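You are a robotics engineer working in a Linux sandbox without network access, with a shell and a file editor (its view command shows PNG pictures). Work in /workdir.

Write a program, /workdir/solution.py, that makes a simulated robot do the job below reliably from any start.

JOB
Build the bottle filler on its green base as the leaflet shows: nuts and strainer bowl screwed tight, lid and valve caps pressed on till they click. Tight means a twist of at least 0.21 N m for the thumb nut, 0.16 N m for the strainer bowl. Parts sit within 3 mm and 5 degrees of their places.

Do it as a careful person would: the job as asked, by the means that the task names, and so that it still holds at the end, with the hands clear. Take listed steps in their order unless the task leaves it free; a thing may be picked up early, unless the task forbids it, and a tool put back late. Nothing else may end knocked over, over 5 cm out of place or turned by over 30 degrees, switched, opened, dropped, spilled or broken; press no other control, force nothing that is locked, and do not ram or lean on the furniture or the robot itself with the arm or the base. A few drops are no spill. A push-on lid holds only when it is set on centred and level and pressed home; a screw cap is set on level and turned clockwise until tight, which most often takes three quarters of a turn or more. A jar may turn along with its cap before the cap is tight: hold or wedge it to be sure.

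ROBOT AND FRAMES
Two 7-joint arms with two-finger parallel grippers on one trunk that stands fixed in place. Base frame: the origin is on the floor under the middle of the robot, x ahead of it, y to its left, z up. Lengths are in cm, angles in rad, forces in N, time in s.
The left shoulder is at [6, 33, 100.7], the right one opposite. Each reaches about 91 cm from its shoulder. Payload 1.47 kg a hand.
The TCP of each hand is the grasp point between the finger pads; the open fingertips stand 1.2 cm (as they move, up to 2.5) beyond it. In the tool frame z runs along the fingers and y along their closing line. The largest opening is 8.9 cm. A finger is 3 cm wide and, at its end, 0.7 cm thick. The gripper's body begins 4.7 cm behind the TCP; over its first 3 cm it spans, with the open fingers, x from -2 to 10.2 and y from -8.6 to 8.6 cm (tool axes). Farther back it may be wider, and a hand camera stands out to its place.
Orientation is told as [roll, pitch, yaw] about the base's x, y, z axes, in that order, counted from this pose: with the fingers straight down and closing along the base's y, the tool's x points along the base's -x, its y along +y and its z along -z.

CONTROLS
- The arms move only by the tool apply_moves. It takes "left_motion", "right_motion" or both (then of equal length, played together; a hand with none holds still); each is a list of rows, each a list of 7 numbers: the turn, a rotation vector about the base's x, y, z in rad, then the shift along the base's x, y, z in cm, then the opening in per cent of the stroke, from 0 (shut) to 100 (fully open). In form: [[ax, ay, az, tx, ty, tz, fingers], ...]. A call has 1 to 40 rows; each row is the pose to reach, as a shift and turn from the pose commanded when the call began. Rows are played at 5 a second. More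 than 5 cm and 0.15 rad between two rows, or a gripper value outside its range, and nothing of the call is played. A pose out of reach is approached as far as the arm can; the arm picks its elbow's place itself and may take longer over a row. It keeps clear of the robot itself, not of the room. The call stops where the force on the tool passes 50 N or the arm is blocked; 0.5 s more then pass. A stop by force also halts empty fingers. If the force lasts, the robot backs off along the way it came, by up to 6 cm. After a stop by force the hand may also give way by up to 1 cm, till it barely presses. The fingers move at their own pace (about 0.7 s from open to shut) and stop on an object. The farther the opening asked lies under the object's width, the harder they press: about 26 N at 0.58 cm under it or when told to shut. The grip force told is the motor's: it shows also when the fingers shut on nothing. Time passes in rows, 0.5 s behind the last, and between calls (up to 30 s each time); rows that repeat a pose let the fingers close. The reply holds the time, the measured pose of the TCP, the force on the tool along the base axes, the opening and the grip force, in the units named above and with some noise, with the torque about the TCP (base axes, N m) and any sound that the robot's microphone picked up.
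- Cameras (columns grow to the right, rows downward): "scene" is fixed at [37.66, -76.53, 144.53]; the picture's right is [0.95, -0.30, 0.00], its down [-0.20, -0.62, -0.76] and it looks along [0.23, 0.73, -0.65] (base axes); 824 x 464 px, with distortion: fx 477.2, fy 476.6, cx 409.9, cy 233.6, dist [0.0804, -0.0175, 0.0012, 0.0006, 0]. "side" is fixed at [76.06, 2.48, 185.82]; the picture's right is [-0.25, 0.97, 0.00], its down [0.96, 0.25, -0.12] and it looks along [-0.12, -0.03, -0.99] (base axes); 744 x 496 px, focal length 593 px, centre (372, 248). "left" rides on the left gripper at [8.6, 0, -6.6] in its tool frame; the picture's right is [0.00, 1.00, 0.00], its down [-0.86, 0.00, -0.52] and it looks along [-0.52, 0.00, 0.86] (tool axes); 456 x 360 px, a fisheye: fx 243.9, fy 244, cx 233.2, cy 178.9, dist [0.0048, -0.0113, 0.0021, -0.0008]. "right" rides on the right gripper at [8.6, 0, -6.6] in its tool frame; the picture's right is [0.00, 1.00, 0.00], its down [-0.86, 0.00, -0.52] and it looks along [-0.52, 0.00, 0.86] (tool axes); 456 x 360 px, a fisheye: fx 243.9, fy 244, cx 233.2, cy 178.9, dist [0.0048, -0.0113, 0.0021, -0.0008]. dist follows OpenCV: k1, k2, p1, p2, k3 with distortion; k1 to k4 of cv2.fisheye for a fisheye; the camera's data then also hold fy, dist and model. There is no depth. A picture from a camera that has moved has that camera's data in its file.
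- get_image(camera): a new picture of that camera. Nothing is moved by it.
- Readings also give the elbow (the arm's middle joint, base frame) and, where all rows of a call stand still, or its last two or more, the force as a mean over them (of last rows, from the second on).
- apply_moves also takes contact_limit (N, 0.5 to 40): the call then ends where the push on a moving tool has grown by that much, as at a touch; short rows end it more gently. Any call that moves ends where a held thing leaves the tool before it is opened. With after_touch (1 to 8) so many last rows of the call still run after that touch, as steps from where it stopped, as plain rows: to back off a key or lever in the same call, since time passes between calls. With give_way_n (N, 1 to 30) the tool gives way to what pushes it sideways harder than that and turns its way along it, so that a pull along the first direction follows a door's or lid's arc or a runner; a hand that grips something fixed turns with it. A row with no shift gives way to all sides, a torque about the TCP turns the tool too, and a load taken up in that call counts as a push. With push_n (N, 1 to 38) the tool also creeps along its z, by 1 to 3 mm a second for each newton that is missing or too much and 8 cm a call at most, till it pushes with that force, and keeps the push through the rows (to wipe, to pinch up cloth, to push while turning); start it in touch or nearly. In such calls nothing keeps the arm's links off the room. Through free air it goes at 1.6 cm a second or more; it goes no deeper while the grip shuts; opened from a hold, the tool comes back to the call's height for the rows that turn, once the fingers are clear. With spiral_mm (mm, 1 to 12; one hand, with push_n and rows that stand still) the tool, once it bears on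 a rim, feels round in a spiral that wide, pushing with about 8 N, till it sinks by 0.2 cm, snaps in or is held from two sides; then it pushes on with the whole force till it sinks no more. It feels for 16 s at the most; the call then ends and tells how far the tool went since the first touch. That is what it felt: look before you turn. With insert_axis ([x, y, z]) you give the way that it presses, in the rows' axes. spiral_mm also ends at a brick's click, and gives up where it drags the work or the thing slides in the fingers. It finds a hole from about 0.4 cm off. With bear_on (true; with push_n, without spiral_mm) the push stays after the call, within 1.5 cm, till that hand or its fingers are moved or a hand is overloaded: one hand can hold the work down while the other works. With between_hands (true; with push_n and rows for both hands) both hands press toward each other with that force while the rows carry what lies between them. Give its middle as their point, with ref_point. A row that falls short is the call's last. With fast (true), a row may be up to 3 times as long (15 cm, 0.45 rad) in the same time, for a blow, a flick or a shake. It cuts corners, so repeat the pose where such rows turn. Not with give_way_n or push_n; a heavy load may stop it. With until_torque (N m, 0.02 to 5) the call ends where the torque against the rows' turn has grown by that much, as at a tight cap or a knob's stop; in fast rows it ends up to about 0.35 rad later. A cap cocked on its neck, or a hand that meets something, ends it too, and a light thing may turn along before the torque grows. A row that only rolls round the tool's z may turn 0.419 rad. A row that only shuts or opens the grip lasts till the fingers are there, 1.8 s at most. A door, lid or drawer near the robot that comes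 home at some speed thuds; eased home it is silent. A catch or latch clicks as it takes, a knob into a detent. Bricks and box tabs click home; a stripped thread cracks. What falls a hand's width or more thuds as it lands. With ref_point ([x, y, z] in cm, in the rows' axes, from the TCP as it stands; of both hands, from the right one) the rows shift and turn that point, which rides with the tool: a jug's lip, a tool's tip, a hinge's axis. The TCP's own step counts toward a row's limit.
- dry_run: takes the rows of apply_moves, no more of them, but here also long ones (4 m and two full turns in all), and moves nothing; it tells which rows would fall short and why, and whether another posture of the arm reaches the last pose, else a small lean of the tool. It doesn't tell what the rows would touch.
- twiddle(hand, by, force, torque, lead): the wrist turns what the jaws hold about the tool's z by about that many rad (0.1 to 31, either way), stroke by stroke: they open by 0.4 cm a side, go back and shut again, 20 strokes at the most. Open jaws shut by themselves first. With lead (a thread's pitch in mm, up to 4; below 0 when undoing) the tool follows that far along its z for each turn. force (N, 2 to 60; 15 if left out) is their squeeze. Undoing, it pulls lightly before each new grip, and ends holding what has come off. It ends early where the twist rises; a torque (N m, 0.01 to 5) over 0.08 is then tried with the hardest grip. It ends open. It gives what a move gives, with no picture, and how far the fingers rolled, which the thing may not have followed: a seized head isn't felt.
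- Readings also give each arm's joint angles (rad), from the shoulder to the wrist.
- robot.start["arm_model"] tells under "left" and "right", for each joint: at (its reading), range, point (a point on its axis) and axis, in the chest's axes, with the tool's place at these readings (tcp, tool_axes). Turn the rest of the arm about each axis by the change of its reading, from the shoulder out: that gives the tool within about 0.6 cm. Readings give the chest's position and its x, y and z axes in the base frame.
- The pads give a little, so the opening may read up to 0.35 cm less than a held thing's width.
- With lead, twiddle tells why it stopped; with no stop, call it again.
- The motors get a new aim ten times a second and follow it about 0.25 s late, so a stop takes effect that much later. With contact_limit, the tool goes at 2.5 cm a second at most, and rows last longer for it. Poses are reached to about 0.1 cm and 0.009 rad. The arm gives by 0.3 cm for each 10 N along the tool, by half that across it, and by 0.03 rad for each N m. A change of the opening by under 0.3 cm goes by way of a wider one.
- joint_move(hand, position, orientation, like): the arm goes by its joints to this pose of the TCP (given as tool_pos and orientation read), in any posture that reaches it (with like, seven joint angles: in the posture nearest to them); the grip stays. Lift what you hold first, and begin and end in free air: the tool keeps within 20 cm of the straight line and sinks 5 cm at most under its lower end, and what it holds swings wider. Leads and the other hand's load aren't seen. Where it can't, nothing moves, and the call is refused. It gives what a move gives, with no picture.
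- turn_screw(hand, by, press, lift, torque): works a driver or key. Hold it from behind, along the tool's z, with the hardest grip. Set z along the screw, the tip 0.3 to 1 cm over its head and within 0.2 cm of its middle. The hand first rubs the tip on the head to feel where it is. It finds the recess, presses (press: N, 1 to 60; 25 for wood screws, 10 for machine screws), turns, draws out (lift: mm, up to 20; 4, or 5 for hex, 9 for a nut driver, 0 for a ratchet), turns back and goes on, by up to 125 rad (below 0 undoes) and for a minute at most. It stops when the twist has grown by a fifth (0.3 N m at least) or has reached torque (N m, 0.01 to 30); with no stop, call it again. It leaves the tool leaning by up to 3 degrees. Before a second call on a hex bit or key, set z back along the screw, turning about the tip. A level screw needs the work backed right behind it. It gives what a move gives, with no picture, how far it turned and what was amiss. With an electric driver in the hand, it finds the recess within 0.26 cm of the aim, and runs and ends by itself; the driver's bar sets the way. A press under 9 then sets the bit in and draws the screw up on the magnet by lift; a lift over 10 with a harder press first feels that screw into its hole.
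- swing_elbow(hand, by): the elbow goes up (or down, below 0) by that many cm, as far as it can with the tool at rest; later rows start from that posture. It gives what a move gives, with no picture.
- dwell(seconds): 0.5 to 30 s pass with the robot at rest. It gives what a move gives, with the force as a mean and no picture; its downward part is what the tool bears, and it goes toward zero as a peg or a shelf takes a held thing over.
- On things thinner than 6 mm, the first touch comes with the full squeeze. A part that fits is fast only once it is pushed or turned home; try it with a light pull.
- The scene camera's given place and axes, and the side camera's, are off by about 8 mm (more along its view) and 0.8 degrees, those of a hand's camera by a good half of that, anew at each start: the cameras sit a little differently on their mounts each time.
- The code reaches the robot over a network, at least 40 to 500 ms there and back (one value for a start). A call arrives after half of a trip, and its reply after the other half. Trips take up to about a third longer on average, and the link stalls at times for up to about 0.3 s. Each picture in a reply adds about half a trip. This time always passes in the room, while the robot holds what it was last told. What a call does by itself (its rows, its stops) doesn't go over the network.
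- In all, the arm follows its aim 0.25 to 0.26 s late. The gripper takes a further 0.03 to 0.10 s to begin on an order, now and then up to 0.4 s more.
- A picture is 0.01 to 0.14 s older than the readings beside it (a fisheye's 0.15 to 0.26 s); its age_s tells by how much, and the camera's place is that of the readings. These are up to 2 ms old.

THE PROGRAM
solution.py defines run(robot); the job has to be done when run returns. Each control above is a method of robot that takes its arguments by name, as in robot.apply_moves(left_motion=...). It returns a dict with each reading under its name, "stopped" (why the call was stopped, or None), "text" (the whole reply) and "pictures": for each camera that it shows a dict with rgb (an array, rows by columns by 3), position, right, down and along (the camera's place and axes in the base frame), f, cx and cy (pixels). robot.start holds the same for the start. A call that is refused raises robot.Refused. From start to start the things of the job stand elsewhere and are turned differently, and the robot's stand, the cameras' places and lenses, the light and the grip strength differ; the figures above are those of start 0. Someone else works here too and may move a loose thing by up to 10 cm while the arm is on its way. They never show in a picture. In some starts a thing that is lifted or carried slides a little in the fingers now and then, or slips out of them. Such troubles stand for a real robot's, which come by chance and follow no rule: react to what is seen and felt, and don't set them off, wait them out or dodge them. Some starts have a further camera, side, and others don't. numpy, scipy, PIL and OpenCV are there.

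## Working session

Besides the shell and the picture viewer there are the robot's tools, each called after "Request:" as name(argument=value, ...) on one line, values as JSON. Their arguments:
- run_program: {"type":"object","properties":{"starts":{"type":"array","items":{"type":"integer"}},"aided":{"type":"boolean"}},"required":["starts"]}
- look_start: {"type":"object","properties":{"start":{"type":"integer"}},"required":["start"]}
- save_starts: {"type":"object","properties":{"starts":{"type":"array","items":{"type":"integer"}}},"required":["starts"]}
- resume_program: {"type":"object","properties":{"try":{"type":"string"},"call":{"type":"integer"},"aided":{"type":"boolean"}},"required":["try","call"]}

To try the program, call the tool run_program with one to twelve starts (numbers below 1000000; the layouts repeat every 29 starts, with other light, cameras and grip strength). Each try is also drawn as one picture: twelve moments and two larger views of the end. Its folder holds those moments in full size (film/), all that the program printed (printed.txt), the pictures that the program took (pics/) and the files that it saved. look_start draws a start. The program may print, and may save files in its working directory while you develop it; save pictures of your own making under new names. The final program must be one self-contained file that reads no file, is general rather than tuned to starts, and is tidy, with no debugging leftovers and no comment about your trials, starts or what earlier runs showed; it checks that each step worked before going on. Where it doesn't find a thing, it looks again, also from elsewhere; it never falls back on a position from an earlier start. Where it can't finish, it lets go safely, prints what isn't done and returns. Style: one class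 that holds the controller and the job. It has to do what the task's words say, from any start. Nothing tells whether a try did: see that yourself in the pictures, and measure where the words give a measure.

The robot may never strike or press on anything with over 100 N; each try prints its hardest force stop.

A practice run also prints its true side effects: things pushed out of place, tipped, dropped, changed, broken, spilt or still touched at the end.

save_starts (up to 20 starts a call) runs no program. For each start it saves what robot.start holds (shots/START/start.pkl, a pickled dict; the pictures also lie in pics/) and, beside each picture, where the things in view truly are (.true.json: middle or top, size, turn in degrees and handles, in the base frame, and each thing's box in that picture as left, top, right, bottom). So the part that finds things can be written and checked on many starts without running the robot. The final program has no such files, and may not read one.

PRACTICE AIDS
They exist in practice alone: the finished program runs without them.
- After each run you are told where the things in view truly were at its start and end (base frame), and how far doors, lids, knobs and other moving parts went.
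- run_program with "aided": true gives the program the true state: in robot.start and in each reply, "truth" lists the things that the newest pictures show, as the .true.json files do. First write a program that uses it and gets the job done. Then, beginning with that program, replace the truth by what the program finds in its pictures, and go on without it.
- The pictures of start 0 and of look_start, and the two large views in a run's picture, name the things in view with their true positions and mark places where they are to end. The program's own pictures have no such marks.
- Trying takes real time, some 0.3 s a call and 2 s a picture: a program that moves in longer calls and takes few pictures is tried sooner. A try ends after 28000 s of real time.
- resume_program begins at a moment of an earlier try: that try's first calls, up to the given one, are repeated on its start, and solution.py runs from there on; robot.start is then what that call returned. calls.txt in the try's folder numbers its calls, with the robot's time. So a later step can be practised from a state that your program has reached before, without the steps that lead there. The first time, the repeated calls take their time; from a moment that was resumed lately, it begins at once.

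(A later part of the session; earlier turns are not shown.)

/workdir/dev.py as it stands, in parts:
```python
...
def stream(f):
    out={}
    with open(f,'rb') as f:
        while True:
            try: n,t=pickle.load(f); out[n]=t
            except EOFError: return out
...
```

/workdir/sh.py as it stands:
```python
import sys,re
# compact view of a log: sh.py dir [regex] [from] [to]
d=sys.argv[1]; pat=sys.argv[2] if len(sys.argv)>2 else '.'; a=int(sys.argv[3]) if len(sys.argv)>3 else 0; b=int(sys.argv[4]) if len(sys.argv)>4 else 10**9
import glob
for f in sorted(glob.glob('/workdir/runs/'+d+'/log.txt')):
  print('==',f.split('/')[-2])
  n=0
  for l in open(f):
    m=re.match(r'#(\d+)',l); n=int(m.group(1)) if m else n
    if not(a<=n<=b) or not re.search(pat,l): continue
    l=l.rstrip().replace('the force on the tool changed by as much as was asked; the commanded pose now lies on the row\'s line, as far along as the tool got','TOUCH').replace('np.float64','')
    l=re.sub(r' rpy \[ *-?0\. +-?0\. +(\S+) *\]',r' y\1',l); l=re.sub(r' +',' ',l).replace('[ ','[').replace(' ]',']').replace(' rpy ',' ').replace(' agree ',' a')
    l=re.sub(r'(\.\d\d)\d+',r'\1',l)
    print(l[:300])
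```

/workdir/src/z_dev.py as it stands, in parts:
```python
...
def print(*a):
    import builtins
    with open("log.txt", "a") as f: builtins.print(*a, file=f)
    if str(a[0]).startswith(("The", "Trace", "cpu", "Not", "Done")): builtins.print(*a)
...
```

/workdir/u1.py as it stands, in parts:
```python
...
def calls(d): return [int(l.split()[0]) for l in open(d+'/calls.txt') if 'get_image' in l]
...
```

```bash
cd /workdir; python3 - <<'E'
from dev import *
for d in sorted(glob.glob('runs/027_*')):
    A=stream(d+'/arms.pkl'); print(d[-7:],np.array(A[2]['left_joint angles']),np.array(A[2]['right_joint angles']),np.array(A[2]['left_elbow']), sum('joint_move' in l for l in open(d+'/calls.txt')))
A=stream('runs/027_start46/arms.pkl')
for n in range(456,468):
    if n in A: a=A[n]; print(n,np.array(a['right_tool_pos']),np.degrees(a['right_orientation']).round(0),np.array(a['right_joint angles']),a['text'][:0],[l[:150] for l in a['text'].split('\n') if 'reach' in l])
E
python3 sh.py 024_start35 . 285 322 | cut -c1-250
```

```text
start39 [-0.03 -0.01 -0.14  1.81 -0.    1.34 -0.17] [ 0.12 -0.   -0.29  1.81  0.    1.34 -0.17] [ 10.99  33.85 129.97] 23
start40 [-0.25 -0.01  0.08  1.81  0.01  1.34 -0.18] [-0.2  -0.01  0.03  1.81  0.    1.34 -0.17] [ 10.96  33.76 129.79] 14
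start41 [-0.02 -0.   -0.15  1.81  0.    1.34 -0.17] [-0.25 -0.01  0.07  1.81 -0.    1.34 -0.17] [ 10.71  33.75 129.97] 27
start42 [ 0.02 -0.01 -0.19  1.81 -0.    1.34 -0.17] [-0.05 -0.01 -0.12  1.81  0.01  1.34 -0.18] [ 10.99  33.74 130.03] 18
start43 [-0.01 -0.01 -0.17  1.81 -0.01  1.34 -0.17] [ 0.02 -0.01 -0.19  1.81 -0.    1.34 -0.17] [ 11.01  33.84 129.92] 18
start44 [ 0.1  -0.01 -0.27  1.81 -0.    1.33 -0.17] [-0.04 -0.01 -0.13  1.81  0.    1.34 -0.17] [ 10.93  33.88 130.19] 20
start45 [-0.06 -0.01 -0.11  1.81 -0.01  1.34 -0.17] [-0.43 -0.01  0.26  1.81 -0.    1.34 -0.17] [ 11.    33.84 130.2 ] 29
start46 [ 0.08 -0.   -0.26  1.8   0.    1.34 -0.17] [-0.06 -0.01 -0.12  1.81 -0.    1.34 -0.17] [ 11.23  33.99 129.94] 20
456 [ 38.45 -31.65  87.63] [   0.   55. -180.] [ 0.15 -0.62 -0.22  3.01 -2.91  0.23  2.8 ]  []
457 [ 38.49 -31.67  87.65] [   0.   55. -180.] [ 0.15 -0.62 -0.21  3.01 -2.9   0.23  2.79]  []
459 [ 54.09 -47.61  87.71] [ -0.  55. -96.] [ 2.32 -1.39 -2.3   0.6  -3.08 -1.66  1.24]  ['right hand out of reach, approached as far as the arm can: row 13 (row 13: joint 5, 6 at its end (1 is at the shoulder); short by 1.7 cm and 0.105 rad']
460 [ 54.36 -47.12  88.59] [  0.  52. -94.] [ 2.36 -1.35 -2.34  0.59 -3.08 -1.66  1.23]  ['right hand out of reach, approached as far as the arm can: row 2 (row 2: joint 5, 6 at its end (1 is at the shoulder); short by 1.1 cm and 0.07 rad)']
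461 [ 46.9  -46.41  87.71] [   0.   55. -120.] [ 1.75 -0.86 -2.36  1.76 -2.71 -0.99  1.06]  []
462 [ 46.9  -46.4   87.71] [   0.   55. -120.] [ 1.75 -0.86 -2.36  1.76 -2.71 -0.99  1.06]  []
464 [ 51.73 -42.2  101.65] [  -1.   11. -169.] [ 2.79 -0.35 -3.02  1.43 -3.08 -1.2   2.69]  ['right hand out of reach, approached as far as the arm can: row 14 (row 14: joint 3, 5 at its end (1 is at the shoulder); short by 1.3 cm and 0.105 rad']
465 [ 51.7  -42.22 104.59] [  -1.   11. -169.] [ 2.79 -0.35 -3.01  1.34 -3.08 -1.28  2.7 ]  []
466 [ 51.55 -42.31 104.62] [  -3.    9. -172.] [ 2.79 -0.39 -3.02  1.29 -3.08 -1.33  2.74]  ['right hand out of reach, approached as far as the arm can: row 2 (row 2: joint 3, 5 at its end (1 is at the shoulder); short by 0.2 cm and 0.087 rad)']
467 [ 52.93 -41.26 105.02] [   0.    0. -180.] [ 0.07 -0.01 -0.24  1.81 -0.01  1.33 -0.17]  []
== 024_start35
#285 > the right tool went since the first touch: [-0.25, -0.45, -0.15]
#285 543s felt column [69.15 -12.87 77.78] [0.5 -0.6 0.1] {T[0.64 0.45 0.43] y0 t2} [0.51 -0.58 0.15 -0.34 -0.41 2.84] [1.8, 3.6, 7.7]
#286 543s held column [69.15 -12.87 77.78] [0.5 -0.6 0.1] {T[0.54 0.05 0.33] y0 t6} 2.46 [0. 0.77 0. -0.15 0.02 0.1] 0.74
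#288 545s held column [68.76 -13.5 78.13] [-0.5 0.7 -0.] {T[0.54 0.12 0.37] y0 t4} 2.46 [-0. 0.48 -0. -0.37 0.02 0.2] 0.76
#290 > stopped in row 5 (right hand): TOUCH
#290 548s down column [68.91 -12.93 77.61] [-0.5 1.6 -0.] {T[0.25 -0.45 0.9] y0 t4} [-0.51 1.56 -0.01 -0.58 -0.46 2.68] [-0.7, 0.6, 0.1]
#291 548s held column [68.91 -12.93 77.61] [-0.5 1.6 -0.] {T[1.05 0.05 0.6] y0 t3} 2.46 [0. -0.07 -0. 0.01 0.01 -0.02] 0.73
#292 > the right tool went since the first touch: [-0.27, -0.32, -0.11]
#292 566s felt column [69.01 -13.07 77.48] [0.5 0.1 0.3] {T[1.17 0.34 0.72] y0 t3} [0.51 0.14 0.25 -0.48 -0.6 2.55] [0.9, 4.9, 8.8]
#293 566s held column [69.01 -13.07 77.48] [0.5 0.1 0.3] {T[1.07 0.14 0.72] y0 t5} 2.56 [0. -0.15 -0. -0.06 -0. -0.11] 0.73
#295 568s held column [68.56 -13.78 78.12] [-0.8 1.2 0.] {T[1.07 0.16 0.68] y0 t4} 2.46 [0. 1.03 0. 0.25 0.02 -0.13] 0.73
#297 > stopped in row 4 (right hand): TOUCH
#297 571s down column [69.11 -13.01 77.67] [-1.2 1.1 0.] {T[0.52 -0.67 1.13] y0 t4} [-1.2 1.1 0.02 -0.38 -0.55 2.74] [-0.2, 0.1, 0.8]
#298 571s held column [69.11 -13.01 77.67] [-1.2 1.1 0.] {T[1.02 0.13 0.53] y0 t3} 2.46 [-0. 0.07 -0. 0. 0. 0.02] 0.76
#299 > the right tool went since the first touch: [-0.44, -0.27, -0.13]
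#299 589s felt column [68.9 -13.04 77.51] [-0.1 0. 0.1] {T[1.4 0.32 0.69] y0 t3} [-0.11 0.02 0.08 -0.6 -0.58 2.58] [1.7, 4.4, 8.3]
#300 589s held column [68.9 -13.04 77.51] [-0.1 0. 0.1] {T[1. 0.12 0.69] y0 t6} 2.53 [0. -0.12 0. -0.09 0.01 -0.05] 0.65
#302 591s held column [68.59 -13.68 78.02] [-1.2 1. -0.2] {T[1.06 0.1 0.68] y0 t5} 2.47 [0. 0.43 -0. 0.08 0.01 -0.09] 0.77
#305 598s held column [55.87 -42.55 75.98] [-1.1 0.9 -0.2] {T[1.1 0.09 0.62] y0 t5} 2.47 [0. 0.02 0. -0.01 -0. -0.09] 0.73
#308 601s held column [55.93 -42.73 73.85] [-1.2 0.9 -0.2] {T[1.04 0.15 0.65] y0 t5} 2.47 [-0. -0.92 -0. -0.17 0. -0.12] 0.66
#310 > stopped in row 5 (right hand): TOUCH
#310 604s down column [56.5 -42.32 73.53] [-0.5 0.4 -0.1] {T[0.53 -0.15 0.97] y0 t5} [-0.51 0.43 -0.13 0. -0.32 -0.4] [-0.5, 0.9, 1.5]
#311 604s held column [56.5 -42.32 73.53] [-0.5 0.4 -0.1] {T[1.03 0.05 0.57] y0 t6} 2.47 [0. 0.9 -0. 0.23 -0.01 -0.02] 0.79
#315 610s placed column [56.61 -42.16 73.93] y0. {T[1.89 -0.04 0.07] y0 t0} [[56.52 -42.1 73.93] y-0.1 a0.40 n 119] [[56.39 -42.87 74.05] [-3. -0.8 0.4] a0.51 n 137] [56.5 -42. 73.93] y0.
```

```bash
cd /workdir; python3 sh.py 024_start35 . 262 285 | cut -c1-250; python3 sh.py '02[47]_*' ' (held|gripped|down|felt) .*column' | grep -v '^==' | awk '{print $3}' | sort | uniq -c;  python3 sh.py '02[47]_*' ' (pick|gripped) .*column' | grep -v '^==' | cut -c1-190 | head -36
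```

```text
== 024_start35
#266 488s gripped 2.46 27.20 column [72.94 -22.54 74.53] y0.3 {T[0.06 0.14 0.07] y0 t1} [[73.66 -22.39 74.51] [-0.1 -3.2 0.2] a0.88 n 69]
#268 490s held column [72.94 -22.5 79.36] [-0.1 -0. 0.2] {T[0.06 -0.02 0.04] y0 t1} 2.46 [-0. -0.27 0. -0.06 0. -0.01] 0.85
#271 494s held column [71.33 -17.23 80.56] [0.1 -0.2 0.2] {T[0.1 -0.05 0.04] y0 t0} 2.46 [-0. -1.1 -0. -0.27 0.01 -0.02] 0.87
#274 499s held column [69.6 -12.47 79.19] [-0. -0.2 0.1] {T[0.13 -0.03 0.11] y0 t1} 2.46 [-0. 0.17 0. 0.09 0. -0.05] 0.94
#276 > stopped in row 6 (right hand): TOUCH
#276 502s down column [69.64 -12.35 78.09] [-0. -0.3 0.1] {T[0.11 -0.15 1.21] y0 t1} [0. -0.33 0.09 0.15 0.12 3.16] [0.2, -0.4, 0.3]
#277 502s held column [69.64 -12.35 78.09] [-0. -0.3 0.1] {T[0.11 -0.05 0.11] y0 t1} 2.46 [-0. -1.01 0. -0.29 0.01 0.01] 0.90
#278 > the right tool went since the first touch: [-0.05, -0.49, -0.14]
#278 520s felt column [69.39 -12.78 77.89] [0.3 0.2 0.] {T[0.27 0.42 0.31] y0 t1} [0.28 0.23 0.01 -0.1 -0.31 2.95] [0.9, 1.2, 6.6]
#279 520s held column [69.39 -12.78 77.89] [0.3 0.2 0.] {T[0.37 0.02 0.21] y0 t3} 2.46 [0. -0.82 -0. -0.29 0.03 -0.04] 0.87
#281 522s held column [68.72 -12.97 78.29] [0. 1.9 0.] {T[0.51 0.07 0.31] y0 t2} 2.46 [-0. 1.91 0. 0.33 0. 0.06] 0.94
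#283 > stopped in row 4 (right hand): TOUCH
#283 525s down column [69.17 -12.59 77.9] [-0.2 0.5 -0.1] {T[0.26 -0.34 0.7] y0 t2} [-0.23 0.51 -0.05 -0.32 -0.13 2.97] [-0.4, -0.5, -0.8]
#284 525s held column [69.17 -12.59 77.9] [-0.2 0.5 -0.1] {T[0.46 0.06 0.3] y0 t2} 2.46 [0. 0.56 -0. 0.19 0. -0.03] 0.90
#285 > the right tool went since the first touch: [-0.25, -0.45, -0.15]
#285 543s felt column [69.15 -12.87 77.78] [0.5 -0.6 0.1] {T[0.64 0.45 0.43] y0 t2} [0.51 -0.58 0.15 -0.34 -0.41 2.84] [1.8, 3.6, 7.7]
     36 down
      7 felt
     34 gripped
    160 held
#263 457s pick right column [73.07 -27.68 74.61] y-0.9 {T[-0.07 -0.02 -0.01] y0 t0}
#268 465s gripped 2.46 18.60 column [73.07 -27.68 74.61] y-0.9 {T[-0.07 -0.02 -0.01] y-1 t0} [[73.08 -27.69 74.55] [-0.1 -0.1 -0.9] a0.83 n 78]
#289 506s pick right column [72.96 -22.5 74.61] y0.8 {T[0.04 -0. -0.01] y0 t0}
#294 514s gripped 2.53 17.20 column [72.96 -22.5 74.61] y0.8 {T[0.04 0.1 -0.01] y1 t0} [[73.26 -22.43 74.43] [0.2 -1.7 1.1] a0.94 n 63]
#312 544s pick right column [72.88 -22.53 74.61] y-0. {T[0.02 0.03 -0.01] y0 t0}
#317 552s gripped 2.50 17.60 column [72.88 -22.53 74.61] y-0. {T[0.02 0.03 -0.01] y0 t0} [[72.97 -22.57 74.54] [0.1 -0.2 -0.1] a0.91 n 65]
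#282 494s pick right column [73.03 -27.7 74.62] y-1.3 {T[-0.03 -0. -0.02] y0 t0}
#287 501s gripped 2.50 24.90 column [73.03 -27.7 74.62] y-1.3 {T[0.07 -0. -0.02] y0 t0} [[73.12 -27.8 74.82] [-0.6 0. -1.] a0.84 n 79]
#309 542s pick right column [72.93 -22.51 74.62] y1.1 {T[0.07 0.01 -0.02] y0 t0}
#314 551s gripped 2.48 27.90 column [72.93 -22.51 74.62] y1.1 {T[0.07 0.11 -0.02] y1 t0} [[72.94 -22.4 74.35] [0.1 -1.4 1.3] a0.90 n 71]
#234 456s pick right column [73.05 -27.59 74.6] y1.6 {T[-0.05 -0.11 0.] y0 t0}
#239 465s gripped 2.49 22.20 column [73.05 -27.59 74.6] y1.6 {T[0.05 -0.11 0.] y2 t1} [[73.15 -27.57 74.41] [0.2 0. 1.7] a0.71 n 78]
#261 514s pick right column [73. -22.48 74.6] y-1.4 {T[-0. -0.02 0.] y0 t0}
#266 523s gripped 2.53 27.30 column [73. -22.48 74.6] y-1.4 {T[-0. -0.02 0.] y-2 t0} [[73.18 -22.56 74.58] [-0.1 -1. -1.4] a0.83 n 70]
#231 419s pick right column [73.04 -27.63 74.62] y-0.1 {T[-0.04 -0.07 -0.02] y0 t0}
#236 427s gripped 2.48 24.00 column [73.04 -27.63 74.62] y-0.1 {T[-0.04 -0.07 -0.02] y0 t0} [[73.01 -27.69 74.45] [-0.1 0.1 0.2] a0.88 n 77]
#258 475s pick right column [72.98 -22.48 74.62] y0.7 {T[0.02 -0.02 -0.02] y0 t0}
#263 484s gripped 2.53 24.70 column [72.98 -22.48 74.62] y0.7 {T[0.02 0.08 -0.02] y1 t0} [[73.43 -22.36 74.44] [0.1 -2.6 0.6] a0.91 n 68]
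#240 434s pick right column [73.03 -27.71 74.64] y1.3 {T[-0.03 0.01 -0.04] y0 t0}
#245 443s gripped 2.51 27.90 column [73.03 -27.71 74.64] y1.3 {T[-0.03 0.01 -0.04] y2 t0} [[73.05 -27.72 74.57] [0. 0.1 1.4] a0.84 n 79]
#267 488s pick right column [72.96 -22.49 74.64] y0.4 {T[0.04 -0.01 -0.04] y0 t0}
#272 496s gripped 2.50 22.90 column [72.96 -22.49 74.64] y0.4 {T[0.04 -0.01 -0.04] y0 t0} [[73.44 -22.56 74.46] [-0.1 -2.9 0.6] a0.92 n 63]
#234 426s pick right column [73. -27.65 74.53] y0.6 {T[-0. -0.05 0.07] y0 t0}
#239 434s gripped 2.52 23.00 column [73. -27.65 74.53] y0.6 {T[0.2 -0.05 0.07] y2 t1} [[73.23 -27.49 74.26] [0.9 -0.1 0.6] a0.57 n 80]
#261 479s pick right column [72.94 -22.54 74.53] y0.3 {T[0.06 0.04 0.07] y0 t0}
#266 488s gripped 2.46 27.20 column [72.94 -22.54 74.53] y0.3 {T[0.06 0.14 0.07] y0 t1} [[73.66 -22.39 74.51] [-0.1 -3.2 0.2] a0.88 n 69]
#236 414s pick right column [73.05 -27.69 74.56] y0.1 {T[-0.05 -0.01 0.04] y0 t0}
#241 422s gripped 2.47 21.10 column [73.05 -27.69 74.56] y0.1 {T[-0.05 -0.01 0.04] y0 t0} [[72.98 -27.68 74.35] [0.3 0. 0.3] a0.75 n 79]
#261 460s pick right column [73. -22.5 74.56] y1. {T[0. 0. 0.04] y0 t0}
#266 468s gripped 2.50 21.40 column [73. -22.5 74.56] y1. {T[0. 0. 0.04] y1 t0} [[72.61 -22.62 74.75] [-0.1 2.4 0.9] a0.72 n 67]
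#231 401s pick right column [73.06 -27.66 74.6] y1. {T[-0.06 -0.04 0.] y0 t0}
#236 409s gripped 2.49 21.20 column [73.06 -27.66 74.6] y1. {T[0.04 -0.04 0.] y1 t0} [[73.09 -27.71 74.43] [-0.1 0. 0.8] a0.90 n 77]
#258 450s pick right column [72.92 -22.51 74.6] y-0.6 {T[0.08 0.01 0.] y0 t0}
#263 458s gripped 2.50 20.30 column [72.92 -22.51 74.6] y-0.6 {T[0.08 0.01 0.] y-1 t0} [[73.51 -22.63 74.48] [-0.2 -3. -0.6] a0.94 n 63]
#234 425s pick right column [73.02 -27.68 74.6] y0.7 {T[-0.02 -0.02 0.] y0 t0}
#239 432s gripped 2.49 23.40 column [73.02 -27.68 74.6] y0.7 {T[0.08 -0.02 0.] y1 t0} [[73.23 -27.37 74.34] [1.5 -0.1 0.8] a0.74 n 80]
```

```bash
cd /workdir; python3 - <<'E'
import glob,re,numpy as np,collections
felt=collections.Counter(); down=collections.Counter()
for f in sorted(glob.glob('runs/02[347]_*/log.txt')):
    for l in open(f):
        m=re.match(r'#(\d+) \d+s (felt|down) ([a-z ]+) \[',l)
        if m: (felt if m[2]=='felt' else down)[m[3]]+=1
        m=re.match(r'#(\d+) \d+s held ([a-z ]+) \[.*?(\{T.*\})? (\d\.\d+) \[(.*)\] (\S+)$',l.strip())
        if m and 'start35' not in f:
            c=np.array(m[5].split(),float)
            if float(m[6])>=.4 and (np.linalg.norm(c[3:])>=.2 or np.linalg.norm(c[:3])>=2.3): print(f[5:16],m[1],m[2],re.sub(' +',' ',m[3] or ''),c[[1,3,5]],m[6])
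print(felt,down)
E
```

```text
023_start27 103 bottle nest {T[0.01 0.11 0.13] y1 t5} [-5.39 -0.22 -0.23] 0.86
023_start27 655 column {T[-0.01 -0.06 -0.01] y-90 t0} [ 0.7  -0.18  0.28] 0.75
024_start29 106 bottle nest {T[0.02 0.12 0.13] y180 t5} [-5.11 -0.19 -0.18] 0.97
024_start29 175 bottle {T[ 0.02 -0. -0.37] y-23 t0} [0.04 0.01 0.4 ] 0.96
024_start29 440 thumb nut {T[-0.5 0.14 0.13] y231 t152} [-0.13  0.18  0.1 ] 0.70
024_start30 107 bottle nest {T[0.01 0.09 0.07] y0 t3} [-2.75 -0.1  -0.13] 0.90
024_start30 114 bottle nest {T[ 0.05 -0.14 -0.17] y0 t6} [3.01 0.12 0.11] 0.85
024_start30 619 valve cap {T[-0.03 0.02 -0.07] y50 t0} [-0.97 -0.16  0.12] 0.88
024_start31 277 column {T[-0.01 -0.02 0. ] y0 t0} [-1.63 -0.36 -0.1 ] 0.90
024_start31 474 lid  [ 0.22  0.2  -0.11] 0.87
024_start34 256 column {T[ 0.04 0. -0.05] y-90 t0} [ 0.14 -0.12  0.17] 0.91
024_start34 597 valve cap {T[-0.03 -0.02 -0.02] y-29 t0} [-1.09 -0.19  0.13] 0.91
024_start36 322 thumb nut {T[ 0. -0.02 0.13] y17 t0} [-0.66 -0.17  0.13] 0.80
024_start36 395 strainer bowl  [ 0.13 -0.01  0.4 ] 0.97
024_start36 483 spout {T[-0.06 0.02 0.05] y0 t0} [4.75 0.57 0.21] 0.74
024_start36 526 spout {T[-0.08 -0. -0.16] y56 t0} [4.33 0.42 0.23] 0.81
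024_start36 529 spout {T[-0.06 -0.11 0.05] y56 t4} [ 0.91  0.21 -0.05] 0.75
024_start36 557 valve cap {T[-0.04 0.12 0.03] y43 t0} [-1.99 -0.18  0.25] 0.61
024_start37 321 thumb nut {T[ 0.01 -0.03 0. ] y-25 t0} [ 3.05 -0.02  0.01] 0.90
024_start37 327 thumb nut {T[0.01 0.05 0.03] y-24 t0} [ 2.69  0.09 -0.07] 0.87
024_start37 647 valve cap {T[-0.04 -0.02 0. ] y-25 t0} [ 0.23  0.22 -0.22] 0.87
024_start38 75 drip pan {T[ 0.02 0.05 -0.44] y0 t0} [-0.49 -0.08  0.28] 0.89
024_start38 244 column {T[-0.04 0. 0.02] y-29 t1} [-0.93 -0.12 -0.18] 0.87
024_start38 254 column {T[-0.17 0.02 0.04] y-90 t2} [-0.5   0.17 -0.23] 0.72
024_start38 388 strainer bowl  [0.22 0.   0.42] 0.97
024_start38 449 strainer {T[-0.17 -0.06 -0.15] y32 t0} [-0.12 -0.23  0.11] 0.88
027_start39 81 drip pan {T[ 0.03 -0.06 -0.59] y0 t1} [-1.97 -0.15  0.56] 0.90
027_start39 233 thumb nut {T[-0.23 0.04 -0.05] y-35 t1} [-0.73 -0.22 -0.04] 0.88
027_start39 541 spout {T[-0.03 -0.02 0.04] y0 t0} [3.02 0.44 0.01] 0.96
027_start40 381 column {T[-0.05 -0.02 -0.3 ] y-30 t1} [ 0.42 -0.07  0.2 ] 0.88
027_start40 409 column {T[0.09 0.03 0.04] y0 t0} [-0.79 -0.2  -0.01] 0.88
027_start40 412 column {T[ 0.12 -0.02 0.1 ] y0 t0} [1.09 0.14 0.18] 0.94
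027_start40 760 valve cap {T[-0.01 -0.02 0.07] y-24 t0} [-0.19  0.14 -0.2 ] 0.80
027_start41 75 drip pan {T[-0.18 0.02 -6.76] y0 t2} [-1.34 -0.55  0.39] 0.69
027_start41 138 bottle nest {T[ 0. -0.03 -0.57] y0 t2} [ 1.96 -0.06  0.55] 0.94
027_start41 693 valve cap {T[-0.02 -0.14 0.04] y43 t0} [-0.28 -0.19  0.07] 0.78
027_start41 710 valve cap {T[-0.11 -0.01 0.05] y-2 t0} [-1.64 -0.18  0.11] 0.83
027_start42 283 column {T[ 0. -0.03 0.02] y0 t0} [-0.53 -0.21  0.06] 0.92
027_start42 581 valve cap  [2.5  0.06 0.05] 0.82
027_start44 283 column {T[0.01 0.08 0.01] y0 t0} [-1.2  -0.24 -0.07] 0.79
027_start44 288 column {T[-0.03 0.05 -0.02] y0 t1} [-2.67 -0.46 -0.11] 0.80
027_start44 629 valve cap  [-1.06 -0.18  0.12] 0.91
Counter({'column': 7, 'thumb nut': 5, 'drip pan': 3, 'bottle nest': 2}) Counter({'thumb nut': 80, 'bottle': 53, 'spout': 39, 'column': 38, 'valve cap': 36, 'strainer bowl': 25, 'bottle nest': 23, 'drip pan': 20, 'manifold': 15, 'strainer': 13, 'lid': 13})
```

```bash
cd /workdir; python3 - <<'E'
import glob,re
for f in sorted(glob.glob('runs/02[347]_*/log.txt')):
    L=[l for l in open(f) if re.match(r'#\d+ \d+s (down|felt|placed)|.*first touch',l)]
    for i,l in enumerate(L):
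        if ' felt ' in l and 'start35' not in f:
            def s(l): 
                m=re.match(r'#(\d+) \d+s (\w+) ([a-z ]+) \[.*?(\{T.*\})? (\[[^\[]*\]) \[[^\[]*\]$',l.strip()); return re.sub(' +',' ','%s %s %s %s'%(m[1],m[2],m[3],m[5])) if m else l[:40]
            print(f[5:16],s(L[i-2]),'|',L[i-1].split(':')[-1].strip(),'|',s(l),'|',re.sub(' +',' ',L[i+1][:70]).strip())
E
```

```text
023_start26 79 down drip pan [ 0. -0. -0.13 0.1 0.01 0.4 ] | [-0.09, 0.03, -0.14] | 81 felt drip pan [-0.28 -0.39 0.26 0. 0.04 -0.17] | #87 188s placed drip pan [69.48 -2.47 74.97] rpy [0. 0. 0.] {T[-0.08 -
024_start29 379 down thumb nut [ 0.12 -0.4 0.15 0.05 -0.03 1.42] | [-0.49, 0.1, 0.02] | 381 felt thumb nut [ 0.12 -0.51 0.09 -0.39 0.06 1.42] | #386 667s down thumb nut [69.36 14.71 91.97] rpy [-0.2 0.4 0.4] {T[-
024_start29 386 down thumb nut [-0.23 0.4 0.15 -0.15 0.2 1.41] | [-0.46, 0.16, 0.02] | 388 felt thumb nut [-0.28 -0. 0.09 -0.5 0.38 1.43] | #393 688s down thumb nut [69.42 14.73 91.98] rpy [-0.1 0.2 0.3] {T[-
024_start29 393 down thumb nut [-0.11 0.17 0.09 -0.09 0.22 1.42] | [-0.52, 0.11, 0.02] | 395 felt thumb nut [ 0.11 -0.28 -0.13 -0.55 0.32 1.41] | #400 710s down thumb nut [69.42 14.69 91.96] rpy [0.1 0.2 0.2] {T[-1.0
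024_start29 400 down thumb nut [ 0.11 0.17 -0.02 -0.09 0.18 1.4 ] | [-0.44, 0.14, 0.02] | 402 felt thumb nut [-0.11 0.11 -0.02 -0.48 0.27 1.42] | #413 740s down thumb nut [65.49 25.6 73.96] rpy [ 0.1 0.2 -0.3] {T[-
024_start29 437 down thumb nut [-0.18 -0.18 -0.03 0.07 0.01 1.42] | it sank and bears again, or is held from two sides; the commanded pose is now the measured one | 439 felt thumb nut [-0.37 -0.53 -0.03 0.1 0.05 0.76] | #459 1074s placed thumb nut [69.61 14.52 91.24] rpy [0. 0. 0.2] {T[-
024_start30 80 down drip pan [ 0.11 0. 0.06 0.12 -0.03 0.45] | it sank and bears again, or is held from two sides; the commanded pose is now the measured one | 82 felt drip pan [ 0.11 0.39 0.01 0.1 -0.02 0.02] | #88 166s placed drip pan [69.53 -2.49 75.02] rpy [0. 0. 0.1] {T[ 0.0
024_start30 111 down bottle nest [-0.85 0.27 0.06 -0.07 -0.13 1.33] | it sank and bears again, or is held from two sides; the commanded pose is now the measured one | 113 felt bottle nest [-2.45 -1.12 -0.03 -0.23 0.03 0.85] | #118 212s down bottle nest [69.63 -2.59 76.87] rpy [ 0.1 0. -0.1] {T
024_start30 118 down bottle nest [ 0.08 -0. -0.14 0.15 -0.08 1.45] | it sank and bears again, or is held from two sides; the commanded pose is now the measured one | 120 felt bottle nest [ 0.02 -0.28 0.05 -0.15 -0.15 0.02] | #126 222s placed bottle nest [69.45 -2.55 75.42] rpy [0. 0. 0.] {T[-0.
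024_start38 251 down column [ 0.14 -0.09 0.01 0.01 -0. 2.91] | [0.36, -0.24, -0.11] | 253 felt column [ 0.87 -0.44 -0.19 0.45 -0.12 -0.04] | #259 481s placed column [69.72 14.47 75. ] rpy [ 0. 0. -0.] {T[-0.22
027_start40 411 down column [-0.11 0.33 0.05 -0.05 -0.02 2.87] | [0.13, -0.36, -0.04] | 413 felt column [ 1.47 -1.16 -0.28 0.36 -0.04 -0.22] | #419 769s placed column [ 69.66 -12.53 74.93] rpy [ 0. 0. -0.1] {T
027_start44 82 down drip pan [ 0.06 0.22 -0.09 0.1 -0.07 0.34] | it sank and bears again, or is held from two sides; the commanded pose is now the measured one | 84 felt drip pan [-0.11 -1.05 0.93 0.02 0.03 0. ] | #90 176s placed drip pan [69.49 -2.44 75.02] rpy [0. 0. 0.] {T[-0.09
027_start44 285 down column [ 0.11 0.28 -0.13 -0.15 -0. 2.81] | [-0.01, -0.3, -0.06] | 287 felt column [ 0.9 -0.8 -0.15 0.15 -0.04 -0. ] | #293 534s placed column [ 69.34 -12.5 75.02] rpy [0. 0. 0.] {T[ 0.16
```

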